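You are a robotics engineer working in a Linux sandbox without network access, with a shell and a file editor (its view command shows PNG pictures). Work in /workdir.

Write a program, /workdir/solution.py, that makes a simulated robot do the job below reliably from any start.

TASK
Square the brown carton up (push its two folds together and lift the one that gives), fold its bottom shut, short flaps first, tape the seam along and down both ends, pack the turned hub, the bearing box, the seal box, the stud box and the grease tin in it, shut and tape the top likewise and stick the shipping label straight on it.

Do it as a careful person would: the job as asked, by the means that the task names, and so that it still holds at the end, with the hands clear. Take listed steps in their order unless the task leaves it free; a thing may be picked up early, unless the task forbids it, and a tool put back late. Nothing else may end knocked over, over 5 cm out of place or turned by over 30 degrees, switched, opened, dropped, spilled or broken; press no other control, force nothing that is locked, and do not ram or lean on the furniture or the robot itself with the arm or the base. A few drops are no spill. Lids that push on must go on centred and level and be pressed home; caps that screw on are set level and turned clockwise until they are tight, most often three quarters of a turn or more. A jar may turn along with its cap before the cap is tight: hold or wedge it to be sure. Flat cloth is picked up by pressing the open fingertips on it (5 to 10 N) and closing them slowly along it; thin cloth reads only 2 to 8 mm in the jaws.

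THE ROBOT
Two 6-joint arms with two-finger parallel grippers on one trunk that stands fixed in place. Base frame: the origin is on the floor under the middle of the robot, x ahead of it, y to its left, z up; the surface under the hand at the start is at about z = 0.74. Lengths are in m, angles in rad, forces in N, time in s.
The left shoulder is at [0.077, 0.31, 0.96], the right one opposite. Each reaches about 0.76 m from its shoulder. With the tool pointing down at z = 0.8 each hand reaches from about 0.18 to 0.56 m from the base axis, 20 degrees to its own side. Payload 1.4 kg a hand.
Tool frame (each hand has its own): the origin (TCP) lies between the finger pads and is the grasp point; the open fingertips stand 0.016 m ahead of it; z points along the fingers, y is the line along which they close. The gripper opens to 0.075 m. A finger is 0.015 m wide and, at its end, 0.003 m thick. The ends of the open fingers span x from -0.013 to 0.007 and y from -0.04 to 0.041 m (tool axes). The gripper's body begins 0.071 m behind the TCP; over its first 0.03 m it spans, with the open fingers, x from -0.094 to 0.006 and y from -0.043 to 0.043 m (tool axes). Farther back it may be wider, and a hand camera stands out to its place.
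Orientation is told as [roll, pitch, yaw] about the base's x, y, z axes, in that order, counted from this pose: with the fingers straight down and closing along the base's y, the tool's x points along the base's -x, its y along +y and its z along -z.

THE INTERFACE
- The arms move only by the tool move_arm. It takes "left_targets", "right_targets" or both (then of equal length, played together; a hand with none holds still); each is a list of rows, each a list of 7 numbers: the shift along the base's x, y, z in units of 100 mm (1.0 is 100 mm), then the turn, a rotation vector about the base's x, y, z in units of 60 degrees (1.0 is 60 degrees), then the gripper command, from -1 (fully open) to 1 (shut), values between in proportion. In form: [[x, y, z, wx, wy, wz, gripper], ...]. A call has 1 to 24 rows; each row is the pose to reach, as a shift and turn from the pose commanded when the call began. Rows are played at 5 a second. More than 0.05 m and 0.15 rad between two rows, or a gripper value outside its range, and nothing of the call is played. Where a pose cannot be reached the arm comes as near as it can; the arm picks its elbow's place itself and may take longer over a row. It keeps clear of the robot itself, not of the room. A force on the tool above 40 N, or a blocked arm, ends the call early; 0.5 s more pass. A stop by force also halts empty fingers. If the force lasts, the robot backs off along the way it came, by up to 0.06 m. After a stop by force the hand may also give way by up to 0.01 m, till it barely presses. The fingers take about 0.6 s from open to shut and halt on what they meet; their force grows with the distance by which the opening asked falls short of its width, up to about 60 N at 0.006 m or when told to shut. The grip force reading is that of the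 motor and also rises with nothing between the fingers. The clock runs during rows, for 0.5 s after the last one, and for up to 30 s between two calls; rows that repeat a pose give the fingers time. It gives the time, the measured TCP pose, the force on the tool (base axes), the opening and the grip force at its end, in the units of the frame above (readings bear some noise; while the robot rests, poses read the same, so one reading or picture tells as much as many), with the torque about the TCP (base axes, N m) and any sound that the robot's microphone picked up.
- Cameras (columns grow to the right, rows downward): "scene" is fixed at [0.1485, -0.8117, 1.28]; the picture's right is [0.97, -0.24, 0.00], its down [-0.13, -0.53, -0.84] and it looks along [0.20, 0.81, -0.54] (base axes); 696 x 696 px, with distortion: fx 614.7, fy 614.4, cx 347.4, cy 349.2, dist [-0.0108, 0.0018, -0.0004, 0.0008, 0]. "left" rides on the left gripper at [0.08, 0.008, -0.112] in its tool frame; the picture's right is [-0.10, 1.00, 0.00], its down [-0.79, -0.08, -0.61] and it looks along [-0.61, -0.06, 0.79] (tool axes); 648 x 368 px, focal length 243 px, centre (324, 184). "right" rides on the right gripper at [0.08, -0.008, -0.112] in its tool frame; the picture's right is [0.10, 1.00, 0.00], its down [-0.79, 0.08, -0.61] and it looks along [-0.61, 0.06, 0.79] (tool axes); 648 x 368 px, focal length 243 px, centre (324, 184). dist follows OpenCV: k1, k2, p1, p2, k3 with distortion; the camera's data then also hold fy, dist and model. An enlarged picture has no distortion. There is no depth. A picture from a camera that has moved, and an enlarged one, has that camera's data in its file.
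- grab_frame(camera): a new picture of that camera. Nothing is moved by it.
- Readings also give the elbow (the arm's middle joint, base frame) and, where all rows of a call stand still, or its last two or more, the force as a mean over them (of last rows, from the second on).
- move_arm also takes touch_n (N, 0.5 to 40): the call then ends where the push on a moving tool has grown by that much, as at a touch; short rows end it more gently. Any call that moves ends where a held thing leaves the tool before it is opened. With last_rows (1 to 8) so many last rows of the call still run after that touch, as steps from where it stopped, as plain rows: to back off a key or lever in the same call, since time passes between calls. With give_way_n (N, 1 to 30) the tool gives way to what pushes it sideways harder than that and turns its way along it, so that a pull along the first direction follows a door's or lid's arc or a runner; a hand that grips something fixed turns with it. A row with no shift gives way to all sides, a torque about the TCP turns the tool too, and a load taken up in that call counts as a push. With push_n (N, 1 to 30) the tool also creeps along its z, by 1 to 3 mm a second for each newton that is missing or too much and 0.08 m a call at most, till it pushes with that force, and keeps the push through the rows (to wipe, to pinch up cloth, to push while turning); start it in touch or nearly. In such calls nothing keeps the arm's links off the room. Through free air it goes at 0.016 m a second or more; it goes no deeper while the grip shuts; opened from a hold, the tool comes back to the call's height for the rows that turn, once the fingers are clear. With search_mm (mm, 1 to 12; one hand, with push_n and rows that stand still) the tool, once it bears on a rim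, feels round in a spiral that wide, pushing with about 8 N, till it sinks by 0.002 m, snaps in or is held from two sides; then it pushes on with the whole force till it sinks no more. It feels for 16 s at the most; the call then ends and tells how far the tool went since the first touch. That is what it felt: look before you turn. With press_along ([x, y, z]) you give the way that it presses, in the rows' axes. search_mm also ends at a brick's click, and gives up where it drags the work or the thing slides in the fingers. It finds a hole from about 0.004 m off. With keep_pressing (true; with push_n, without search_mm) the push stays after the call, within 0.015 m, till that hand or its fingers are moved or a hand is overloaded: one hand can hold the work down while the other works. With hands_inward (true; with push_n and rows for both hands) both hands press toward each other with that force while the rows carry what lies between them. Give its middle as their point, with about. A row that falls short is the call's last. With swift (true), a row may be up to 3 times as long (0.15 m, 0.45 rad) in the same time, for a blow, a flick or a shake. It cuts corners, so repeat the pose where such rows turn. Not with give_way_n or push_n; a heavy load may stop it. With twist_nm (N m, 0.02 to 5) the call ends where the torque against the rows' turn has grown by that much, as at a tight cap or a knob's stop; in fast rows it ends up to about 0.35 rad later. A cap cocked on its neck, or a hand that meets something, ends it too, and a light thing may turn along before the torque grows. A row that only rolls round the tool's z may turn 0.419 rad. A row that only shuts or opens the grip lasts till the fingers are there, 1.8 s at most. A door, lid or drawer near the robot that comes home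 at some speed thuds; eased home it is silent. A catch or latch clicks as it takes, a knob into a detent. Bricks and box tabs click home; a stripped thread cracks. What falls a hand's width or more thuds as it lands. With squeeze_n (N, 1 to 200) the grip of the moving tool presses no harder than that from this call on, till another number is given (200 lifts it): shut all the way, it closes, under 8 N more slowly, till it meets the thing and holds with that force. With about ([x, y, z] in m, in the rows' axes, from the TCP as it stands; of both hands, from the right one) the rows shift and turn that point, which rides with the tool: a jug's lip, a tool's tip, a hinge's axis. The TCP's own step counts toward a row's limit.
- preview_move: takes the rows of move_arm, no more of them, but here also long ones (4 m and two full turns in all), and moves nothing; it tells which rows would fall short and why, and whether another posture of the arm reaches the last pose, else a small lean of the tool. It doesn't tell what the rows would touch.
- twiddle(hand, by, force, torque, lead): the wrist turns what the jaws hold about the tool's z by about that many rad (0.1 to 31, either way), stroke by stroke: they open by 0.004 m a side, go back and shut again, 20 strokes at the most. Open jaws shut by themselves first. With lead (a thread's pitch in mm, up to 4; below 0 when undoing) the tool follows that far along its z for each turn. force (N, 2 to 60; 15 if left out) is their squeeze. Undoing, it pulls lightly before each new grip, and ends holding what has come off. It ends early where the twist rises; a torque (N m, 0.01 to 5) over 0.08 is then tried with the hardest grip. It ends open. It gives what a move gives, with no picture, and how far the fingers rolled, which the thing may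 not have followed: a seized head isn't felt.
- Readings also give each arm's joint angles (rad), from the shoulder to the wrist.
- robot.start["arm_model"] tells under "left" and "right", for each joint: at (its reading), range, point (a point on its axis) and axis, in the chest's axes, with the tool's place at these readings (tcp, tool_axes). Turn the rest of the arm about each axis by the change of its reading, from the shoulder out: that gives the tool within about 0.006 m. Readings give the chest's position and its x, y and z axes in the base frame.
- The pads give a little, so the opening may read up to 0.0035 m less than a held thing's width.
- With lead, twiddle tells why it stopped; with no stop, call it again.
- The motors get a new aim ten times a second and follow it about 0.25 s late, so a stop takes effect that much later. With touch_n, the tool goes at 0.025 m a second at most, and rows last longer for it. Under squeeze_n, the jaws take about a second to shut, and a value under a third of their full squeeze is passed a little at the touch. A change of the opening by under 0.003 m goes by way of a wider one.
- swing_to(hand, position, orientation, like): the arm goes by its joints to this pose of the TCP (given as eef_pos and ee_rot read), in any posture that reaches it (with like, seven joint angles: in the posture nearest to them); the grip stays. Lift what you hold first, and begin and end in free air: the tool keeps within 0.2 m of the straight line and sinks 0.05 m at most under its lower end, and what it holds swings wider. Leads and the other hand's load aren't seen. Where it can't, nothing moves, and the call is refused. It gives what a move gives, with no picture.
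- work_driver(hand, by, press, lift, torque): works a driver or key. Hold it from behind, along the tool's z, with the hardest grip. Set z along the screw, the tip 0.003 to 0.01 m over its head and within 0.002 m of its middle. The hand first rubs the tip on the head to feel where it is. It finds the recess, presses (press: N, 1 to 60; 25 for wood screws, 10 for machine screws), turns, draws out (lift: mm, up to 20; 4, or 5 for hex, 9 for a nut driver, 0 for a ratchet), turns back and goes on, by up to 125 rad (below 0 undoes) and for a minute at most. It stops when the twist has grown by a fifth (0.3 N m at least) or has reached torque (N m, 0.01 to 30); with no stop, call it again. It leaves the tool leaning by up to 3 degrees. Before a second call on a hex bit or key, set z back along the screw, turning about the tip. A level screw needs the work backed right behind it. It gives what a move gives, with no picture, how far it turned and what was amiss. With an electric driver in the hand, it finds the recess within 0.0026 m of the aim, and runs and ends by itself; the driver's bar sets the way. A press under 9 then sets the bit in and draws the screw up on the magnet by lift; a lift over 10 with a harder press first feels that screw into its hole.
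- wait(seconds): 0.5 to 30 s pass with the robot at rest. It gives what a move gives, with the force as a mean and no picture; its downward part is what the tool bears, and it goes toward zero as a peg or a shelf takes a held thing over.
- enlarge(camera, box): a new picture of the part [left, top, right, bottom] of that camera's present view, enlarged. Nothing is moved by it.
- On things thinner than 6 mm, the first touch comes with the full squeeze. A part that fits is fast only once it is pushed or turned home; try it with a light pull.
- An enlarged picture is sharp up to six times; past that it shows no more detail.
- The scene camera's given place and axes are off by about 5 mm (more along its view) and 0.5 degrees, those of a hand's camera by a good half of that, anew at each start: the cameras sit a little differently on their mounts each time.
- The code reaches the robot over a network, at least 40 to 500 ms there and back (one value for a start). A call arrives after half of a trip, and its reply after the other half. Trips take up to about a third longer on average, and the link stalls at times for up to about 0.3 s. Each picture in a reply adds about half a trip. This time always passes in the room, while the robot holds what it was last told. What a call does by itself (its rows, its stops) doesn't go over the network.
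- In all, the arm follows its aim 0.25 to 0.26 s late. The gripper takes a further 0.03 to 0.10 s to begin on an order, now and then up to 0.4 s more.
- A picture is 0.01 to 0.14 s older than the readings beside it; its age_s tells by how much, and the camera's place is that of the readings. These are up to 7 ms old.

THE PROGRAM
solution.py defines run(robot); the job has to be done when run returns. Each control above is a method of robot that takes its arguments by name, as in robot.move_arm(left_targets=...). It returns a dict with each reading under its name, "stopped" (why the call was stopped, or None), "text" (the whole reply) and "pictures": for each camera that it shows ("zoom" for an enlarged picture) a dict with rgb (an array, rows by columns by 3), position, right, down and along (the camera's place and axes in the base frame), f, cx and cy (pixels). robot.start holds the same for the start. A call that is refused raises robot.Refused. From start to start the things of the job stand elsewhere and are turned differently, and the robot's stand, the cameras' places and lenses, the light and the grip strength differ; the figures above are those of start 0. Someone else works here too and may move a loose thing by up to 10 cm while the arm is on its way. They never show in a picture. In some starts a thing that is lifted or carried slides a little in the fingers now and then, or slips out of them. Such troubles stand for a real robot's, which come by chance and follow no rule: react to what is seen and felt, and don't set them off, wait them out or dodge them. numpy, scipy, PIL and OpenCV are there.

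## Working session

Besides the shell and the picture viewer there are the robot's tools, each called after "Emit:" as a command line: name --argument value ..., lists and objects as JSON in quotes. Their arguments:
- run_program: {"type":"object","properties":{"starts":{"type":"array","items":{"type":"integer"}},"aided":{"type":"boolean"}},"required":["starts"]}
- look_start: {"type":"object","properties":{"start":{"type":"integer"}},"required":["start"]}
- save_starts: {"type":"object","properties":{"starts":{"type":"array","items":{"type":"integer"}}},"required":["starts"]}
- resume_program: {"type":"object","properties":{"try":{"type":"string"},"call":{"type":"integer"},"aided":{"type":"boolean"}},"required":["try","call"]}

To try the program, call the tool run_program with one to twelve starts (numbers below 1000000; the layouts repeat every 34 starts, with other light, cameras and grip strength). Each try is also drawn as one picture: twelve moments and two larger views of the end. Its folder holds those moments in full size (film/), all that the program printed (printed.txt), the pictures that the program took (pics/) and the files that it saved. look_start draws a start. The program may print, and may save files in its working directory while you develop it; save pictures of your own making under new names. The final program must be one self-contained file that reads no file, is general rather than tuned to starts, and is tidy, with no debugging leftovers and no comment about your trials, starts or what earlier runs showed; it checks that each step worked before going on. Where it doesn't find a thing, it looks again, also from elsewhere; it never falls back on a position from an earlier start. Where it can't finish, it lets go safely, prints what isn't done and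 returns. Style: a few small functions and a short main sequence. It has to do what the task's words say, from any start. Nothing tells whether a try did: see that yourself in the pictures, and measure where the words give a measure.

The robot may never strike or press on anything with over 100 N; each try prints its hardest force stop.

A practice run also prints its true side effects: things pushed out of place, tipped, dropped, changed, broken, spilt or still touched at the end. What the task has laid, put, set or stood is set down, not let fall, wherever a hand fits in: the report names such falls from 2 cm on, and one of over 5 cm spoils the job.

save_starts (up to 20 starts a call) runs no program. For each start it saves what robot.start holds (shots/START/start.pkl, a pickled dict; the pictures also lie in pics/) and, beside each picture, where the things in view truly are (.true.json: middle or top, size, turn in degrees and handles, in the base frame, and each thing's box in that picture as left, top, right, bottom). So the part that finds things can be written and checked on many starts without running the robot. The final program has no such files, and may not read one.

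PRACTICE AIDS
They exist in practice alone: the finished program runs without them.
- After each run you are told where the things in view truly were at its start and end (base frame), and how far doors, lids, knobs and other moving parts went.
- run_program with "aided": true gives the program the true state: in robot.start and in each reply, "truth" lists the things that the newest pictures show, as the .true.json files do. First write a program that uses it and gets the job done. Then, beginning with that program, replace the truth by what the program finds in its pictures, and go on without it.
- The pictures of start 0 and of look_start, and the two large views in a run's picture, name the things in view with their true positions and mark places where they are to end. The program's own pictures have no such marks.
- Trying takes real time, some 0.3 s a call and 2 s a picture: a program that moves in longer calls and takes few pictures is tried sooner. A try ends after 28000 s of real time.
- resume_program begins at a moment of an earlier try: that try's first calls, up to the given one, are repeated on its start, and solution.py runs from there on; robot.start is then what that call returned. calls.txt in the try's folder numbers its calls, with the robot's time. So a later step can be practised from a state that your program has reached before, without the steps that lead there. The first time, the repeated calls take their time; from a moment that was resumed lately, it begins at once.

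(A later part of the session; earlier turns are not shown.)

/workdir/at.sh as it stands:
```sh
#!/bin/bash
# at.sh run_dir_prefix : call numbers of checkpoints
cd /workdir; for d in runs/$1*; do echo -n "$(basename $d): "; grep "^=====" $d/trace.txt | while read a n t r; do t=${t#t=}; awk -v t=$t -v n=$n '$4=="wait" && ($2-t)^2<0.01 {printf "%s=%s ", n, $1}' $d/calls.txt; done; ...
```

```bash
cd /workdir && cat dev/label.py dev/plan.py dev/main.py dev/dbg.py dev/dev_run.py
```

```text
def pinch_aim(label, z, style, back=0.0, width=0.0):
    """The aim for jaws over and under the label's near end."""
    faced = facing(label.heading + style[0], *style[1:])
    return Aim(label(-0.035, 0, z) - back * unit(faced[:, 2] * (1, 1, 0)), faced, jaws(width))


def label_style(rig, carton):
    """How the left hand can both take the label and lay it on the carton, and how easy that is."""
    L, berth = rig.left, carton.spot.moved(0, LABEL_BERTH)
    near, shut = rig.others(('label', 'feeder', 'carton')), carton.bent(range(4), 90).hull()

    def eases(style):
        yield from (rig.ease(L, pinch_aim(rig.label, LABEL_HEIGHT + up, style, back, 0.03), near + [shut]) for up, back in ((0, 0), (0, 0.035), (0.07, 0.03)))
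        yield from (rig.ease(L, pinch_aim(berth, carton.rim + 0.006, style, back), near) for back in (0, 0.04))
    return best_of([(off, lean, roll) for off in (0, -15, 15, -30) for lean in (75, 68, 82) for roll in (-90, 90)], eases, 0.1)


def take_label(rig):
    """Pinch the end that juts out and peel the label off its feeder."""
    L, before = rig.left, rig.label
    park(rig, rig.right)
    rig.travel({L: Aim(before(-0.06, 0, 0.17), facing(heading(before.at - L.shoulder), 35), OPEN)})
    label = see_label(rig, before)
    rig.pinch, ease = label_style(rig, rig.carton)
    log('note pinch', rig.pinch, ease)  # DEV
    aim = lambda up, *how: pinch_aim(label, LABEL_HEIGHT + up, rig.pinch, *how)
    rig.travel({L: aim(0.015, 0.035, 0.03)})
    for back in (0.028, 0):
        rig.follow({L: [aim(0, back, 0.03)]}, speed=0.05)
        rig.settle(L)
    rig.go(L, grip=SHUT, hold=3)
    L.work_with(FINGERTIP, NO_LOAD, [(0, 0, z, 0.035) for z in (0.04, 0.08)])
    rig.follow({L: [aim(0.07, 0.035)]}, speed=0.04)


def lay_label(rig):
    """Lay the label on the far long flap, pin it with the right hand and draw the left one out from under it."""
    L, R = rig.arms
    aim = lambda up, *how: pinch_aim(berth, top + up, rig.pinch, *how)
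    top, berth = rig.carton.rim + 0.003, rig.carton.spot.moved(0, LABEL_BERTH)
    watch = Aim(berth(0.07, 0, top + 0.11), facing(berth.heading + 150, 15), SHUT)
    goal = berth = arrive(rig, {L: aim(0.07), R: watch}).spot.moved(0, LABEL_BERTH)
    rig.follow({L: [aim(0.052)]}, speed=0.1)
    rig.settle(L)
    seen = see_held_label(rig, berth, top + 0.052)
    berth = Spot(goal.at - (seen(-0.035) - berth(-0.035)), 2 * goal.heading - seen.heading)
    for up in (0.045, 0.025, 0.012, 0.004):
        rig.follow({L: [aim(up)]}, speed=0.04)
        rig.settle(L, within=0.002, tries=1)
    rig.follow({R: [Aim(goal(0.025, 0, top + 0.02))]}, speed=0.1)
    rig.settle(R, within=0.002)
    rig.follow({R: [Aim(goal(0.025, 0, top), push=-7 * Z)]}, speed=0.04, hold=2)
    L.work_with(FINGERTIP)
    rig.follow({L: [aim(0.007, 0, 0.008)]}, hold=2)
    rig.follow({L: [aim(0.007, 0.045, 0.008)]}, speed=0.03)
    rig.follow({L: [aim(0.06, 0.07, 0.008)], R: [Aim(goal(0.025, 0, top + 0.02))]}, speed=0.1)
    park(rig, L)


def inspect_label(rig):
    way = heading(rig.carton.spot.at - rig.right.shoulder)
    rig.travel({rig.right: Aim(Spot(rig.carton.spot(0, LABEL_BERTH), way)(-0.04, 0, rig.carton.rim + 0.11), facing(way, 12), SHUT)})
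    return see_laid_label(rig)


def smooth_label(rig, label):
    """Stroke the label down from its middle to both ends, along its middle and along its edges."""
    R = rig.right
    faced = facing(heading(label.at - R.shoulder), 25)
    for v in (0, -0.021, 0.021):
        for way in (-1, 1):
            aim = lambda u, up, press=0: Aim(label(u * way, v, rig.carton.rim + 0.003 + up), faced, SHUT, -press * Z)
            rig.follow({R: [aim(0, 0.015)]}, speed=0.1)
            rig.settle(R, within=0.003)
            rig.follow({R: [aim(0, 0, 8), aim(0.02, 0, 8), aim(0.05, 0, 8), aim(0.05, 0.015)]}, speed=0.04)


def stick_label(rig):
    def step():
        if not len(rig.left.held):
            bring(rig, station)
            take_label(rig)
        lay_label(rig)
        rig.stuck_on = True
    rig.stuck_on, station = False, labelling_station(rig)[0]
    until(rig, 'lay the label on the carton', lambda: rig.stuck_on, step, 4)
    smooth_label(rig, inspect_label(rig))
    askew = inspect_label(rig).heading - rig.carton.spot.heading
    if abs(askew) > 8:
        raise Stuck(f'the label is {abs(askew):.0f} degrees askew')


SEALED = np.repeat([0.0, 90.0], 4)


def near_spots(x, y, way, ways):
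    """Spots round a favoured one, the nearest first."""
    spots = [Spot((x + dx, y + dy), way + by) for dx in np.arange(-0.04, 0.101, 0.02) for dy in np.arange(-0.16, 0.121, 0.02) for by in ways]
    return sorted(spots, key=Spot((x, y), way).off)


def room(rig, carton):
    """How far (dm) a carton stays from the things that remain in their places."""
    return 10 * clearance(carton.boards(), rig.others(('table', 'carton', *GOODS)))


def footing(rig, spot):
    """How far (dm) a standing carton stays from the table's near edge."""
    return 10 * (cuboid(spot.block((LONG, WIDE, HIGH)))[:, 0].min() - rig.low[0])


def both_ends_up(spot):
    return Carton(spot, True, 90, np.zeros(8)), Carton(spot, True, 90, SEALED)


def opening_station(rig):
    def eases(spot):
        yield 10 * (min(spot(0.018, -0.132)[0], spot(0.28, -0.03)[0]) - rig.low[0]) - 0.04
        yield from (room(rig, flat_carton(spot.moved(0, v)).opened(wall)) - 0.05 for wall, v in ((138, 0.02), (90, 0.02), (2, 0)))
        yield from (opening_hands(rig, spot.moved(0, v), gaping)[2] for gaping, v in ((True, 0.008), (False, 0)))
        tube = flat_carton(spot.moved(0, 0.015)).opened(90)
        yield Carry(rig, tube, tube.rolled(rig.folding)).ease
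    return best_of(near_spots(max(rig.low[0] + 0.15, 0.43), -0.17, -90, (0, -10, 10, -20, -30)), eases, 0.07)


def folding_station(rig):
    """Where the short flaps are folded and the goods are packed."""
    def eases(spot):
        upturned, upright = both_ends_up(spot)
        yield footing(rig, spot) - 0.08
        yield room(rig, upright.bent((1, 3), -80)) - 0.1
        yield from (rig.ease(rig.right, berth_aim(upright, name, up, 0), rig.others(['carton', 'table'])) for name in BERTHS for up in (0, 0.09))
        for carton, first in ((upright, -60), (upturned, -25)):
            yield from (ease for _, ease in short_styles(rig, carton, ((first,), (30,), (70,), (140,))).values())
        taped, lying = both_ends_up(rig.taping), upright._replace(standing=False)
        yield from (Carry(rig, *ends).ease for ends in ((taped[0], lying), (lying, upright), (upright, taped[1]), (upturned, taped[0])))
    return best_of(near_spots(max(rig.low[0] + 0.13, 0.41), -0.17, -85, (0, -10, 10, -20)), eases, 0.06)


def taping_station(rig):
    """Where the long flaps are folded and taped."""
    L, R = rig.arms

    def eases(spot):
        yield footing(rig, spot) + 0.12
        yield room(rig, both_ends_up(spot)[1]) - 0.1
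        for carton in both_ends_up(spot)[::-1]:
            near = rig.others(['carton', 'roll', 'handle'])
            yield from (rig.ease(L, aim, near) for aim in (steadying_aim(carton, 0, 15, 3), astride_aim(carton, 0, 0.03, 16)))
            hold_gun(rig, REVERSED)
            rolling = [roller_aim(rig, carton, *pose) for pose in ROLLER_WAY]
            rolling = [rig.ease(R, aim, near) for aim in rolling] + [rig.apart(steadying_aim(carton), aim) - 0.3 for aim in rolling[-3:]]
            R.work_with(FINGERTIP)
            rig.grasp = None
            yield from rolling
            yield from (ease for _, ease in long_styles(rig, carton).values())
        yield from (Carry(rig, carton, carton).ease for carton in both_ends_up(spot))
    return best_of(near_spots(max(rig.low[0] + 0.12, 0.4), -0.2, -50, (0, -8, 8, -16)), eases, 0.06)


def labelling_station(rig):
    def eases(spot):
        carton = rig.carton._replace(spot=spot)
        yield footing(rig, spot) + 0.12
        yield room(rig, carton) - 0.1
        yield label_style(rig, carton)[1]
        yield Carry(rig, rig.carton, carton).ease
    return best_of(near_spots(*rig.carton.spot.at[:2], rig.carton.spot.heading, (0, -10, 10)), eases, 0.06)


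def plan_stations(rig):
    """Choose where to work on the carton; gives the zones that have to be free of goods."""
    things = rig.blocks
    rig.blocks = {name: block for name, block in things.items() if name not in GOODS}
    rig.taping, c = taping_station(rig)
    rig.folding, b = folding_station(rig)
    rig.opening, a = opening_station(rig)
    log('plan', *('%.2f,%.2f,%.0f e%.2f |' % (*s.at[:2], s.heading, e) for s, e in ((rig.opening, a), (rig.folding, b), (rig.taping, c))))  # DEV
    rig.blocks = things
    dragged = [rig.carton.base.toward(rig.opening, share).block((0.39, 0.27, 0.1), 0.075) for share in (0.3, 0.6, 1)]
    return dragged + [rig.opening.block((0.38, 0.32, 0.1), 0, -0.01), rig.folding.block((0.4, 0.24, 0.1)), rig.taping.block((0.36, 0.22, 0.1))]


def make_room(rig):
    """Put the tape gun and the goods out of the way of the work."""
    rig.gun_rest = gun_rest(rig)
    move_gun(rig, rig.gun_rest)
    stow(rig, plan_stations(rig))


def turn_upright(rig):
    for _ in range(2):
        roll_over(rig, rig.folding)


def put_gun_back(rig):
    park(rig, rig.left)
    move_gun(rig, rig.gun_home)


def let_go(rig):
    """Set down what the hands hold and take them away from the work."""
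    with suppress(Stuck, rig.robot.Refused):
        withdraw(rig)
        if rig.grasp:
            lay_gun(rig, rig.gun_rest)
        for arm in rig.arms:
            if len(arm.held):
                set_down(rig, arm)
    with suppress(Stuck, rig.robot.Refused):
        park(rig, *rig.arms)


STEPS = (('find the things', survey),
         ('make room', make_room),
         ('square the carton up', square),
         ('stand it bottom up', lambda rig: roll_over(rig, rig.folding)),
         ('fold the short bottom flaps', fold_shorts),
         ('fold the long bottom flaps', fold_longs),
         ('tape the bottom', tape),
         ('turn the carton upright', turn_upright),
         ('pack the goods', pack),
         ('fold the short top flaps', fold_shorts),
         ('fold the long top flaps', fold_longs),
         ('tape the top', tape),
         ('stick the label on', stick_label),
         ('put the tape gun back', put_gun_back))


# ---- development only ----
import os, time, json, pickle, glob
np.set_printoptions(precision=3, suppress=True, linewidth=200)
_log = open('trace.txt', 'a')
TRUTH, SEEN = {}, []
def log(*a):
    print(*a, file=_log, flush=True)
def _trace(self, arm, reply):
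    extra = [k + ':' + str(reply[k])[:80] for k in reply if not k.startswith(('left_', 'right_', 'chest')) and k not in ('truth', 'pictures', 'text', 'time', 'stopped') and 'joints allow' not in k and 'stop' not in k]
    f = lambda v, k=1: ','.join('%d' % round(x * k) for x in v)
    log(arm.name[0].upper(), 't%.0f' % reply['time'], 'at', f(arm.at, 1000), 'e', f(arm.at - arm.aim.at, 1000),
        'd', f(np.degrees(rotvec(arm.R @ arm.aim.R.T))), 'F', f(arm.force), 'w%.1f' % (1000 * arm.width), 'c%d/%d' % (1000 * np.linalg.norm(arm.sent[0] - arm.p), np.degrees(np.linalg.norm(rotvec(arm.sent[1] @ arm.R.T)))), reply['stopped'] or '', *extra)
Rig.trace = _trace
def last_pic():
    return os.path.basename(max(glob.glob('pics/*.png') or ['-']))[:-4]
def start_no():
    return int(os.getcwd().rsplit('start', 1)[1].split('_')[0])
def wrap(d, p): return (d + p / 2) % p - p / 2
class Spy:
    def __init__(self, robot): self.r, self.start, self.Refused, self.t = robot, robot.start, robot.Refused, robot.start['time']
    def __getattr__(self, name):
        def call(**k):
            r = getattr(self.r, name)(**k); self.t = r.get('time', self.t)
            if name in ('move_arm',): TRUTH.clear()
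            for t in r.get('truth') or []: TRUTH[t['name'].replace('brown carton ', '')] = t
            return r
        return call
_view = Eyes.view
def _view2(self, picture, holder=None):
    with open('views.pkl', 'ab') as f:
        pickle.dump((last_pic(), {k: v for k, v in picture.items() if k != 'rgb'}, holder and holder.name, {k: v for k, v in RIG.reply.items() if k.startswith(('left_', 'right_', 'time'))}, self.errors, [a.held for a in self.arms], getattr(RIG, 'carton', None) and (RIG.carton.spot.at, RIG.carton.spot.heading, *RIG.carton[1:]), dict(TRUTH)), f)
    return _view(self, picture, holder)
Eyes.view = _view2
def nows():
    return ' '.join('%s=%d' % (''.join(w[0] for w in k.split()), round(v['now'])) for k, v in sorted(TRUTH.items()) if 'now' in v and abs(v['now']) > 2 and k not in ('back wall', 'right wall'))
def check_carton(rig):
    c, t = rig.carton, TRUTH.get('brown carton'); e = ''
    if t:
        sn, co = sincos(c.wall)
        front = c.base(0, 0) if not c.standing else c.spot(-.075 * co, -.0735 * sn) if c.flaps[4] < 45 else c.spot(0, .0735)
        e = 'err %d,%d,%.0f' % (*((front - t['centre']) @ c.spot.R * 1000)[:2].round(), wrap(c.spot.heading - t['yaw'], 180)) + (' tilt %s' % t.get('tilt') if abs(wrap(t.get('tilt', 0), 90)) > 2 else '')
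    log('##', last_pic()[:3], '%.3f,%.3f,%.0f w%.0f' % (*c.spot.at[:2], c.spot.heading, c.wall), c.flaps[:4].round().astype(int), e, nows())
def check_spot(rig, name, s):
    t = TRUTH.get(name)
    log('#', name[:8], '%.3f,%.3f,%.0f' % (*s.at[:2], s.heading), 'err %d,%d,%.0f' % (*((s.at - t['centre']) * 1000)[:2].round(), wrap(s.heading - t['yaw'], 1 if name in ROUND else 90)) if t else '')
def shot(rig, tag, p, size=.45):
    rig.eyes.close_up(p, size); log('shot', last_pic()[:3], tag, nows())
def freeze(v):
    return ('Spot', v.at, v.heading) if isinstance(v, Spot) else (type(v).__name__, *map(freeze, v)) if isinstance(v, tuple) and hasattr(v, '_fields') else {k: freeze(x) for k, x in v.items()} if isinstance(v, dict) else ('T', *map(freeze, v)) if isinstance(v, tuple) else ('v', v)
def thaw(v):
    return {k: thaw(x) for k, x in v.items()} if isinstance(v, dict) else v[1] if v[0] == 'v' else Spot(*v[1:]) if v[0] == 'Spot' else tuple(map(thaw, v[1:])) if v[0] == 'T' else globals()[v[0]](*map(thaw, v[1:]))
def checkpoint(rig, k, name):
    rig.note(rig.robot.wait(seconds=0.5))
    state = {n: freeze(v) for n, v in vars(rig).items() if n not in ('robot', 'left', 'right', 'arms', 'reply', 'eyes')}
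    pickle.dump((name, state, rig.eyes.errors, [{n: freeze(v) for n, v in vars(a).items()} for a in rig.arms], rig.start0), open('/workdir/ckpt/%d_%.2f.pkl' % (start_no(), rig.robot.t), 'wb'))
    log('=====', name, 't=%.2f' % rig.robot.t, 'cpu %.0f' % time.process_time(), time.strftime('%T'))
def resumed(robot):
    global RIG
    s = robot.start
    if s['time'] < 1:
        RIG = Rig(Spy(robot)); RIG.start0 = {k: v for k, v in s.items() if k != 'truth'}
        pickle.dump(RIG.start0, open('start.pkl', 'wb'))
        return RIG, None
    f = min(glob.glob('/workdir/ckpt/%d_*.pkl' % start_no()), key=lambda f: abs(float(f.split('_')[-1][:-4]) - s['time']))
    name, state, errors, arms, start0 = pickle.load(open(f, 'rb')); log('resume', f, name, s['time'])
    spy = Spy(robot); spy.start = start0; pickle.dump(start0, open('start.pkl', 'wb'))
    RIG = rig = Rig(spy); rig.eyes.learn(errors, [])
    for n, v in state.items(): setattr(rig, n, thaw(v))
    for a, d in zip(rig.arms, arms): vars(a).update({n: thaw(v) for n, v in d.items()})
    rig.note(s)
    return rig, name
def run_steps(robot, steps):
    rig, name = resumed(robot)
    names = [n for n, _ in steps]
    for k, (n, step) in list(enumerate(steps))[names.index(name) if name else 0:]:
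        if k and n != name: checkpoint(rig, k, n)
        try: step(rig)
        except Exception as e:
            import traceback; log('note FAIL', n, repr(e), [(f.name, f.lineno) for f in traceback.extract_tb(e.__traceback__)][2:]); print('FAIL', n, repr(e)[:100]); return
    checkpoint(rig, 99, 'end')


NAMES = 'survey room square stand short long tape flip pack short2 long2 tape2 label home park'.split()
def run(robot):
    run_steps(robot, list(zip(NAMES, [step for _, step in STEPS] + [let_go])))
```

```bash
cd /workdir && cat dev/eyes.py; ./at.sh 060; cat tmp/off.py tmp/g1.py tmp/g2.py tmp/sv.py tmp/rv.py
```

```text
TABLE_TINT = vec(-0.185, 0.225)
Fit = namedtuple('Fit', 'numbers spread quality errors moves')
CAMERA_DOUBT = np.r_[np.tile([0.012, 0.015, 0.02, 0.04, 0.03, 0.05] + [0.003] * 3 + [0.0015] * 3 + [0.004] * 3, 2), [0.006] * 3, [0.009] * 3]
CUBE = np.array([(x, y, z) for x in (-1, 1) for y in (-1, 1) for z in (-1, 1)], float)
BALL = np.array([v / np.linalg.norm(v) for v in np.mgrid[-1:2, -1:2, -1:2].reshape(3, -1).T if v.any()])
FINGER = np.array([(0.008, -0.002, 0.019), (-0.012, -0.002, 0.019), (0.008, 0.005, 0.019), (0.008, -0.002, -0.07),
                   (0.008, 0.028, -0.05), (-0.075, -0.002, -0.065), (-0.075, 0.03, -0.065)])
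PALM = Block(vec(-0.044, 0, -0.085), np.eye(3), vec(0.052, 0.056, 0.018))


def ramp(value, low, high):
    return np.clip((value - low) / (high - low), 0, 1)


def cuboid(block):
    return block.at + (CUBE * block.half) @ block.R.T


def drum(spot, radius, low, high, u=0.0, v=0.0):
    """The corners of an upright cylinder."""
    return np.array([spot(u + radius * c, v + radius * s, z) for s, c in map(sincos, range(0, 360, 20)) for z in (low, high)])


class View(Camera):
    """A picture sorted by colour, with the part that the robot leaves open and the ways its camera may be off."""

    def __init__(self, picture, pivot, basis, doubt):
        super().__init__(picture)
        self.pivot, self.basis, self.doubt = pivot, basis, np.repeat(doubt, 3)
        logs = np.log(cv2.GaussianBlur(self.rgb.astype(np.float32), (0, 0), 0.6) + 4)
        self.light, tint = logs.mean(axis=2), logs[..., ::2] - logs[..., 1:2]
        bluish = (np.abs(tint - TABLE_TINT) < 0.11).all(axis=2) & (self.light > 3.8)
        if bluish.mean() > 0.02:
            tint = tint + TABLE_TINT - np.median(tint[bluish], axis=0)
        self.light -= np.median(self.light[bluish]) if bluish.mean() > 0.02 else 4.6
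        self.tint, self.maps, self.open = tint, {}, np.pad(np.ones_like(self.light)[3:-3, 3:-3], 3)

    def hide(self, points):
        """Leave out what lies behind the hull of these points."""
        points = points[(points - self.at) @ self.R[:, 2] > 0.02]
        if len(points) > 2:
            cv2.fillConvexPoly(self.open, cv2.convexHull(self.project(points).astype(np.int32)), 0)

    def share(self, colour):
        """How surely each pixel has this colour."""
        if colour not in self.maps:
            self.maps[colour] = COLOURS[colour](*np.moveaxis(self.tint, 2, 0), self.light).astype(np.float32)
        return self.maps[colour]

    def sees(self, points):
        return sample(self.open, self.project(points)) * ((points - self.at) @ self.R[:, 2] > 0.03)

    def moved(self, by):
        view, R = copy(self), Rot.from_rotvec(by[3:]).as_matrix()
        view.at, view.R, view.pivot = self.pivot + R @ (self.at - self.pivot) + by[:3], R @ self.R, self.pivot + by[:3]
        return view


def hued(hue, spread, strength):
    def share(red, blue, light):
        off = np.abs((np.degrees(np.arctan2(blue, red)) - hue + 180) % 360 - 180)
        return ramp(off, spread + 6, spread - 6) * ramp(np.hypot(red, blue), 0.6 * strength, 1.4 * strength)
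    return share


def table_like(red, blue, light):
    return ramp(np.hypot(red - 1.1 * TABLE_TINT[0], blue - 1.1 * TABLE_TINT[1]), 0.24, 0.12)


COLOURS = {'brown': hued(-52, 22, 0.18), 'red': hued(-5, 20, 0.45), 'yellow': hued(-80, 10, 0.5),
           'green': hued(-145, 25, 0.3), 'blue': hued(130, 20, 0.58), 'table': table_like,
           'thing': lambda *pixel: 1 - table_like(*pixel),
           'white': lambda red, blue, light: ramp(np.hypot(red, blue), 0.22, 0.12) * ramp(light, 0.15, 0.5),
           'grey': lambda red, blue, light: ramp(np.hypot(red, blue), 0.2, 0.1) * ramp(light, -0.7, -0.4),
           'dark': lambda red, blue, light: ramp(light, -0.05, -0.4)}


def first_hits(eye, rays, hulls):
    """Which hull each ray meets first (-1 for none), and how far along it."""
    depths = np.full((len(hulls) + 1, len(rays)), 1e3)
    for k, hull in enumerate(hulls):
        slope = rays @ hull.equations[:, :3].T + 1e-12
        depth = -(hull.equations @ np.r_[eye, 1]) / slope
        enter, leave = np.where(slope < 0, depth, 0).max(axis=1), np.where(slope > 0, depth, 1e3).min(axis=1)
        depths[k + 1] = np.where(np.maximum(enter, 0) < leave, enter, 2e3)
    return depths.argmin(axis=0) - 1, depths.min(axis=0)


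def contour(view, solids, hulls, spacing=0.006):
    """Points on the visible outlines of solids: as mixes of all corners, with pixel, normal and what lies to each side."""
    corners = np.vstack([points for points, _ in solids])
    rows, first = [], 0
    for k, hull in enumerate(hulls):
        front = hull.equations @ np.r_[view.at, 1] > 0
        for face, side in zip(*np.nonzero(front[:, None] & ~front[hull.neighbors])):
            i, j = np.delete(hull.simplices[face], side) + first
            if np.cross(corners[i] - view.at, corners[j] - view.at) @ (hull.points.mean(axis=0) - view.at) < 0:
                i, j = j, i
            count = int(np.linalg.norm(corners[i] - corners[j]) / spacing + 0.3)
            rows += [(k, i, j, (step + 0.5) / count) for step in range(count)]
        first += len(hull.points)
    own, i, j, part = np.reshape(rows, (-1, 4)).T
    mix = np.eye(len(corners))[i.astype(int)] * (1 - part[:, None]) + np.eye(len(corners))[j.astype(int)] * part[:, None]
    points = mix @ corners
    pixel = view.project(points)
    along = view.project(points + 0.01 * (corners[j.astype(int)] - corners[i.astype(int)])) - pixel
    normal = along[:, ::-1] * (1, -1) / (np.linalg.norm(along, axis=1, keepdims=True) + 1e-9)
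    seen = view.sees(points) > 0.5
    if not seen.any():
        return mix[seen], pixel[seen], normal[seen], own[seen], own[seen]
    mix, pixel, normal, own = mix[seen], pixel[seen], normal[seen], own[seen]
    inner, near = first_hits(view.at, view.rays(pixel - 0.05 * normal), hulls)
    outer, far = first_hits(view.at, view.rays(pixel + 2.5 * normal), hulls)
    colours = np.array([colour for _, colour in solids] + ['none'])
    seen = (inner == own) & (far > near + np.where(colours[inner] == colours[outer], 0.012, -0.001))
    return mix[seen], pixel[seen], normal[seen], inner[seen], outer[seen]


def sample(image, pixels):
    return map_coordinates(image, (pixels[..., 1], pixels[..., 0]), order=1, mode='nearest', prefilter=False)


def find_edges(view, solids, hulls, reach):
    """For points on the outlines, where the picture has the edge that belongs there, and how clearly."""
    mix, pixel, normal, inner, outer = contour(view, solids, hulls)
    if not len(mix):
        return mix, pixel, normal, np.zeros(0)
    steps = np.arange(-reach - 3, reach + 3.1, 0.5)
    lines = pixel[:, None] + steps[:, None] * normal[:, None]
    drop = lambda values: uniform_filter1d(values[:, :-6] - values[:, 6:], 5, axis=1)
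    colours = np.array([colour for _, colour in solids] + ['none'])
    clear = 0.6 * ramp(np.abs(drop(sample(view.light, lines))), 0.03, 0.3) * (reach < 7)
    for colour in set(colours[inner]):
        outline = (colours[inner] == colour) & (colours[outer] != colour)
        if outline.any():
            clear[outline] = drop(sample(view.share(colour), lines[outline]))
    clear, steps = clear * sample(view.open, lines)[:, 3:-3], steps[3:-3]
    best = (clear * (1 - 0.35 * np.abs(steps / reach))).argmax(axis=1)
    peak = np.maximum(clear - 0.7 * clear[np.arange(len(best)), best, None], 0) * (np.abs(steps - steps[best, None]) < 2.6)
    offset = peak @ steps / (peak.sum(axis=1) + 1e-9)
    return mix, pixel + offset[:, None] * normal, normal, ramp(clear[np.arange(len(best)), best], 0.15, 0.6)


def fit(views, model, guess, doubt, reaches=(20, 12, 6, 4, 3), shared=0.0):
    """Adjust a model's numbers, and the cameras, till its outlines lie on the edges in the pictures.

    Gives the numbers, their spread, the share of the outline that was found and the cameras' shared errors."""
    count = len(guess)
    lift = np.hstack([np.vstack([view.basis for view in views]) * shared,
                      np.diag(np.concatenate([view.doubt for view in views]))]).reshape(len(views), 6, -1)
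    x = np.zeros(count + lift.shape[2])
    for reach in reaches:
        numbers, moves = guess + doubt * x[:count], lift @ x[count:]
        solids = model(numbers)
        hulls = [ConvexHull(points) for points, _ in solids]
        edges = [find_edges(view.moved(move), solids, hulls, reach) for view, move in zip(views, moves)]
        clear = np.concatenate([edge[3] for edge in edges])

        def misses(solids, moves):
            corners = np.vstack([points for points, _ in solids])
            return np.concatenate([((view.moved(move).project(mix @ corners) - found) * normal).sum(axis=1)
                                   for view, move, (mix, found, normal, _) in zip(views, moves, edges)])

        miss = misses(solids, moves)
        by_number = [(misses(model(numbers + step), moves) - miss) * 100 for step in np.diag(doubt) / 100]
        by_move = [(misses(solids, moves + step) - miss) * 1e4 for step in np.eye(6) / 1e4]
        by_move = np.einsum('kn,nkj->jn', by_move, np.repeat(lift, [len(edge[3]) for edge in edges], axis=0))
        slope, step = np.vstack([*by_number, by_move]), np.zeros(len(x))
        for width in np.geomspace(reach, reach / 4, 6):
            weight = clear / (1 + ((miss + step @ slope) / width) ** 2) ** 2 / (2 + reach ** 2 / 4)
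            spread = np.linalg.inv((slope * weight) @ slope.T + np.eye(len(x)))
            step = -spread @ ((slope * weight) @ miss + x)
        x = x + step
    slack = [max(2, 0.002 * view.K[0, 0] / np.linalg.norm(solids[0][0][0] - view.at)) for view in views]
    found = clear * (np.abs(miss + step @ slope) < np.repeat(slack, [len(edge[3]) for edge in edges]))
    return Fit(guess + doubt * x[:count], doubt * np.sqrt(np.diag(spread)[:count]), found.sum() / (len(found) + 10),
               shared * x[count:count + len(CAMERA_DOUBT)], lift @ x[count:])


class Eyes:
    """The three cameras, with what is known of their errors: each arm's joints and mount, and the fixed one's place."""

    def __init__(self, robot, arms):
        self.robot, self.arms, self.errors = robot, arms, np.zeros(len(CAMERA_DOUBT))
        self.usual = {arm: arm.levers(arm.solve(vec(0.38, arm.shoulder[1] / 2, 0.88), facing(0, 10))[0])[0] for arm in arms}
        self.scene = Camera(robot.start['pictures']['scene'])

    def view(self, picture, holder=None):
        basis, at = np.zeros((6, len(self.errors))), np.array(picture['position'], float)
        if holder:
            (pivot, R), (shifts, turns), none = holder.told, holder.levers(holder.q), np.zeros((3, 3))
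            first = 15 * self.arms.index(holder)
            basis[:, first:first + 15] = np.block([[shifts - self.usual[holder], np.eye(3), R, np.cross(R.T, pivot - at).T],
                                                   [turns, none, none, R]])
            view = View(picture, pivot, basis, vec(0.0015, 0.006) * (1 + 0.5 * holder.load[0] + 0.3 * np.linalg.norm(holder.aim.push)))
            for side in (1, -1):
                view.hide(pivot + (FINGER * (1, side, 1) + side * holder.width / 2 * Y) @ R.T)
            view.hide(pivot + cuboid(PALM) @ R.T)
        else:
            basis[:, 30:] = np.eye(6)
            view = View(picture, at, basis, (0.0005, 0.0005))
        view = view.moved(basis @ self.errors)
        for arm in self.arms:
            balls = arm.held if arm is holder else arm.balls(arm.q, jaws(arm.width))
            for ball in np.c_[arm.p + balls[:, :3] @ arm.R.T, balls[:, 3]] if arm is holder else balls:
                view.hide(ball[:3] + 1.1 * ball[3] * BALL)
        return view

    def hand(self, arm):
        return self.view(self.robot.grab_frame(camera=arm.name)['pictures'][arm.name], arm)

    def fixed(self):
        return self.view(self.robot.grab_frame(camera='scene')['pictures']['scene'])

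    def close_up(self, at, size=0.5):
        """The fixed camera's view of a place, enlarged."""
        whole = vec(*self.scene.rgb.shape[1::-1])
        half = np.minimum(whole / whole.max() * size / 2 * self.scene.K[0, 0] / np.linalg.norm(at - self.scene.at), whole / 2)
        middle = np.clip(self.scene.project(at), half, whole - half)
        box = [int(v) for v in (*(middle - half), *(middle + half))]
        return self.view(self.robot.enlarge(camera='scene', box=box)['pictures']['zoom'])

    def learn(self, errors, views):
        """Take over newly found errors; gives the views set right."""
        self.errors = self.errors + errors
        for k, arm in enumerate(self.arms):
            arm.offset = self.errors[15 * k:15 * k + 6]
            arm.shift = self.errors[15 * k + 6:15 * k + 9] - self.usual[arm] @ arm.offset
        return [view.moved(view.basis @ errors) for view in views]
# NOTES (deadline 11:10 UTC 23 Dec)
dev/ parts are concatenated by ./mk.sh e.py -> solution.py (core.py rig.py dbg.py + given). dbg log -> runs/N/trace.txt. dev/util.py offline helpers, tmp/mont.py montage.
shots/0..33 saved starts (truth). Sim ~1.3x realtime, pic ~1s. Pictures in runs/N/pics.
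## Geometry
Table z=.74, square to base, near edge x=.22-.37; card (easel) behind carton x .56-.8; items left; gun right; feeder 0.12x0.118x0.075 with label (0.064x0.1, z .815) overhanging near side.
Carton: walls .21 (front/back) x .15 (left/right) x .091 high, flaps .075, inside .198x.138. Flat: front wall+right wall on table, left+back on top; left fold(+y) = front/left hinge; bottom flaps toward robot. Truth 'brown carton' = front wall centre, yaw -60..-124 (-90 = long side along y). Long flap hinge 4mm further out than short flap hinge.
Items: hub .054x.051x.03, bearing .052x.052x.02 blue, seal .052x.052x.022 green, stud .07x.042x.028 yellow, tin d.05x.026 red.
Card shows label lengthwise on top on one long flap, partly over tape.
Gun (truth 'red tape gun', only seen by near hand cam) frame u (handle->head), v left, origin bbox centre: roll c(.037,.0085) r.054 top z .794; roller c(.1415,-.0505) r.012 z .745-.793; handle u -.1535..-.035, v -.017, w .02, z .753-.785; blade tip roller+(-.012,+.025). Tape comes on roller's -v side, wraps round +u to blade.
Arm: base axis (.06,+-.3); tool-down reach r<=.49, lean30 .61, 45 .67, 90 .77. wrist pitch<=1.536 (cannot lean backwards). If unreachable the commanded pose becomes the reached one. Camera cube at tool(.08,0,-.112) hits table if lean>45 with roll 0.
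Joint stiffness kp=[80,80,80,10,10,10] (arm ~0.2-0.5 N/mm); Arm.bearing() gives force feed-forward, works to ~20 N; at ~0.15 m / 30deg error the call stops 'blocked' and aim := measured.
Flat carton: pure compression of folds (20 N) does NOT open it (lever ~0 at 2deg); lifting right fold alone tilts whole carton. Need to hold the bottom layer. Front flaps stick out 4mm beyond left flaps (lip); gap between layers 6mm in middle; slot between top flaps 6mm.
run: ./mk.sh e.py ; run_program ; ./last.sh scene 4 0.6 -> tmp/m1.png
< truncated 259 characters >iction on arc r=.15.
Gun weighs ~4.2 N (sags arm 40 mm), grip at u=-.055 w21.7 holds. start_no() in dbg lets one run_program call run several variants (start+34k = same layout).
060_start68: room=18 square=125 stand=189 short=206 long=224 tape=294 flip=397 pack=430 short2=598 long2=614 tape2=663 label=761 home=824 park=867 end=872 
060_start70: room=35 
060_start72: room=18 
060_start75: room=18 square=102 stand=167 short=185 long=203 tape=244 
060_start85: room=18 square=87 stand=155 short=173 long=190 
060_start93: room=18 square=125 stand=212 short=231 long=248 tape=290 
import sys,pickle,os,json,time,glob
for f in ('core','eyes','rig','shapes','look','see')+tuple(os.environ.get('PARTS','box tape goods label plan').split()): exec(open('/workdir/dev/%s.py'%f).read())
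np.set_printoptions(precision=3,suppress=True,linewidth=200)
log=check_carton=check_spot=lambda *a:None
def wrap(d,p): return (d+p/2)%p-p/2
EDGES=[.22,.22,.37,.27,.27,.32,.32,.27,.32,.22,.27,.27,.27,.22,.22,.32,.22,.32,.27,.22,.32,.22,.32,.27,.32,.32,.27,.27,.32,.32,.32,.27,.27,.27]
def truth(i):
    T={}
    for c in ('scene','left','right'): T.update({v['name']:v for v in json.load(open('/workdir/shots/%d/pics/000_%s.true.json'%(i,c)))['things']})
    for d in glob.glob('/workdir/runs/047_start%d/survey.pkl'%(i+34)): T.update(pickle.load(open(d,'rb'))[2])
    return T
def layout(i):
    st=pickle.load(open('/workdir/shots/%d/start.pkl'%i,'rb'))
    class Rb: start=st
    rig=Rig(Rb); T=truth(i); rig.goods={}; e=EDGES[i]
    if 'brown carton' in T: c=T['brown carton']; base=Spot(c['centre'],c['yaw'])
    else:
        c=T['brown carton back wall']['centre']; base=Spot((c[0],c[1]+.15),-90)
    note_carton(rig,flat_carton(base))
    g=T.get('red tape gun'); note_gun(rig,Spot(g['centre'],g['yaw']) if g else Spot((base.at[0]+.04,base.at[1]-.39),5)); rig.gun_home=rig.gun
    l=T['shipping label']; note_label(rig,Spot(l['centre'],wrap(l['yaw']+90,180)))
    for k in GOODS:
        if k in T: note_good(rig,k,Spot(T[k]['centre'],T[k]['yaw']))
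    rig.low,rig.high=vec(e,-.95),vec(e+(.34 if i==0 else .38 if i==10 else .42),.35)
    rig.blocks['table'] = Block(vec(rig.low[0] + 0.4, 0, TABLE - 0.1), np.eye(3), vec(0.4, 1, 0.1))
    rig.blocks['leaflet'] = Block(vec(rig.high[0] + 0.145, 0, TABLE + 0.1), turn(Y, 20), vec(0.1, 1, 0.18))
    return rig
exec(open('tmp/off.py').read())
import multiprocessing as mp
def one(i):
    rig=layout(i); note_gun(rig,gun_rest(rig)); o=[]
    for k in GOODS:
        if k not in rig.goods: o.append(k[:4]+' ?'); continue
        e=[taking(rig,a,k,LEANS)[2] for a in rig.arms]
        s=rig.goods[k]
        if max(e)<.05 or s.at[1]<rig.carton.base.at[1]+.1: o.append('%s(%.2f,%.2f,%.0f) L%.2f R%.2f'%(k[:4],*s.at[:2],s.heading,*e))
    return '%d feeder %.2f,%.2f carton %.2f,%.2f: %s'%(i,*rig.label(.035)[:2],*rig.carton.base.at[:2],' | '.join(o)) if o else ''
with mp.Pool(2) as p:
    for r in p.imap(one,range(34)):
        if r: print(r.replace('0.','.'),flush=True)
exec(open('tmp/off.py').read())
for i,k in ((2,'stud box'),(4,'stud box'),(10,'seal box'),(24,'stud box'),(28,'bearing box'),(28,'stud box')):
    rig=layout(i); note_gun(rig,gun_rest(rig))
    for arm in rig.arms:
        o=[]
        for skew in (0,15,-15,25,-25,35,-35):
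            best=max((handy(rig,arm,k,[s],lean)[1],lean) for lean in (0,20,28,35,41,46) for s in holds(k,rig.goods[k],(skew,)))
            o.append('%d:%.2f@%d'%(skew,*best))
        print(i,k[:4],arm.name[0],*o)
exec(open('/workdir/tmp/vis.py').read())
LOG=[]
log=lambda *a:LOG.append(a)
def load(d):
    out,st,T=pickle.load(open(d+'/survey.pkl','rb'))
    class Rb: start=st
    rig=Rig(Rb); views=[]
    for name,pic,reply in out:
        rig.note(reply); views.append(rig.eyes.view(pic,{'left':rig.left,'right':rig.right}.get(name)))
    return rig,views,T
def wrap(d,p): return (d+p/2)%p-p/2
EDGES=[.216,.21,.33,.296,.288,.316,.32,.296,.308,.224,.288,.288,.28,.236,.22,.308,.22,.32,.30,.224,.32,.24,.316,.264,.316,.32,.268,.26,.32,.316,.32,.296,.288,.264]
if __name__=='__main__':
  ims=[]
  for d in sorted(glob.glob('runs/047_*')):
    t0=time.time(); rig,views,T=load(d); s=int(d.split('start')[1])
    flat,f=find_flat(views); views=rig.eyes.learn(f.errors,views)
    err=lambda sp,k,p=360,dy=0:'none' if sp is None else '%d,%d,%d'%(*((sp.at[:2]-T[k]['centre'][:2])*1000).round(),wrap(sp.heading-T[k]['yaw']-dy,p)) if k in T else '?'
    o=['%d q%.2f'%(s,f.quality),err(Spot(flat.spot(-.075),flat.spot.heading),'brown carton')]
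    t1=time.time(); pl=table_places(.012)
    gun=find_gun(views,table_places(.02),range(-180,180,20)); o.append('gun '+err(gun,'red tape gun')+LOG[-1][-1][-5:])
    t2=time.time()
    lab=find_label(views,table_places(.015),range(-45,46,15)); o.append('lab '+err(lab,'shipping label',360,90)+LOG[-1][-1][-5:])
    t3=time.time(); pl=clear_of(pl,[flat.spot.block((.36,.24,.02)),gun.block((.31,.125,.06))]+([lab.block((.12,.12,.07),.033)] if lab else []))
    if lab: ims+=[draw(v,label_solids(lab),3,1) for v in (views[3],views[5])]
    lo,hi=free_table(views,flat.spot,[flat.spot.block((.36,.24,.02)),lab.block((.15,.12,.07),.02)]); e=lo[0]; o.append('%s %s'%(lo,hi)); pl=within(pl,lo+.02,hi-.02)
    for k in PAINT:
        g=find_good(views,k,pl); pl=clear_of(pl,[g.block(GOODS[k])] if g else []); o.append(k[:4]+' '+err(g,k,1 if k in ROUND else 180 if 'stud' in k else 90)+LOG[-1][-1][-5:])
    print(*o,'edge %.3f'%(e-EDGES[s%34]),'t %.0f %.0f %.0f %.0f'%(t1-t0,t2-t1,t3-t2,time.time()-t3),sep=' | ')
  grid(ims[:12],3)
exec(open('/workdir/tmp/vis.py').read())
log=lambda *a:print(*a)
def records(d):
    out=[]; f=open(d+'/views.pkl','rb')
    while True:
        try: out.append(pickle.load(f))
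        except EOFError: return out
def rebuild(d,nums):
    class Rb: start=pickle.load(open(d+'/start.pkl','rb'))
    rig=Rig(Rb); views=[]
    for name,pic,holder,reply,errors,held,c,T in records(d):
        if int(name.split('_')[0]) not in nums: continue
        rig.eyes.errors=0*errors; rig.eyes.learn(errors,[]); rig.note(reply)
        for a,h in zip(rig.arms,held): a.held=h
        pic=dict(pic,rgb=cv2.imread('%s/pics/%s.png'%(d,name))[:,:,::-1].copy())
        views.append(rig.eyes.view(pic,{'left':rig.left,'right':rig.right}.get(holder)))
        carton=c and Carton(Spot(c[0],c[1]),*c[2:])
    return rig,views,carton,T
```

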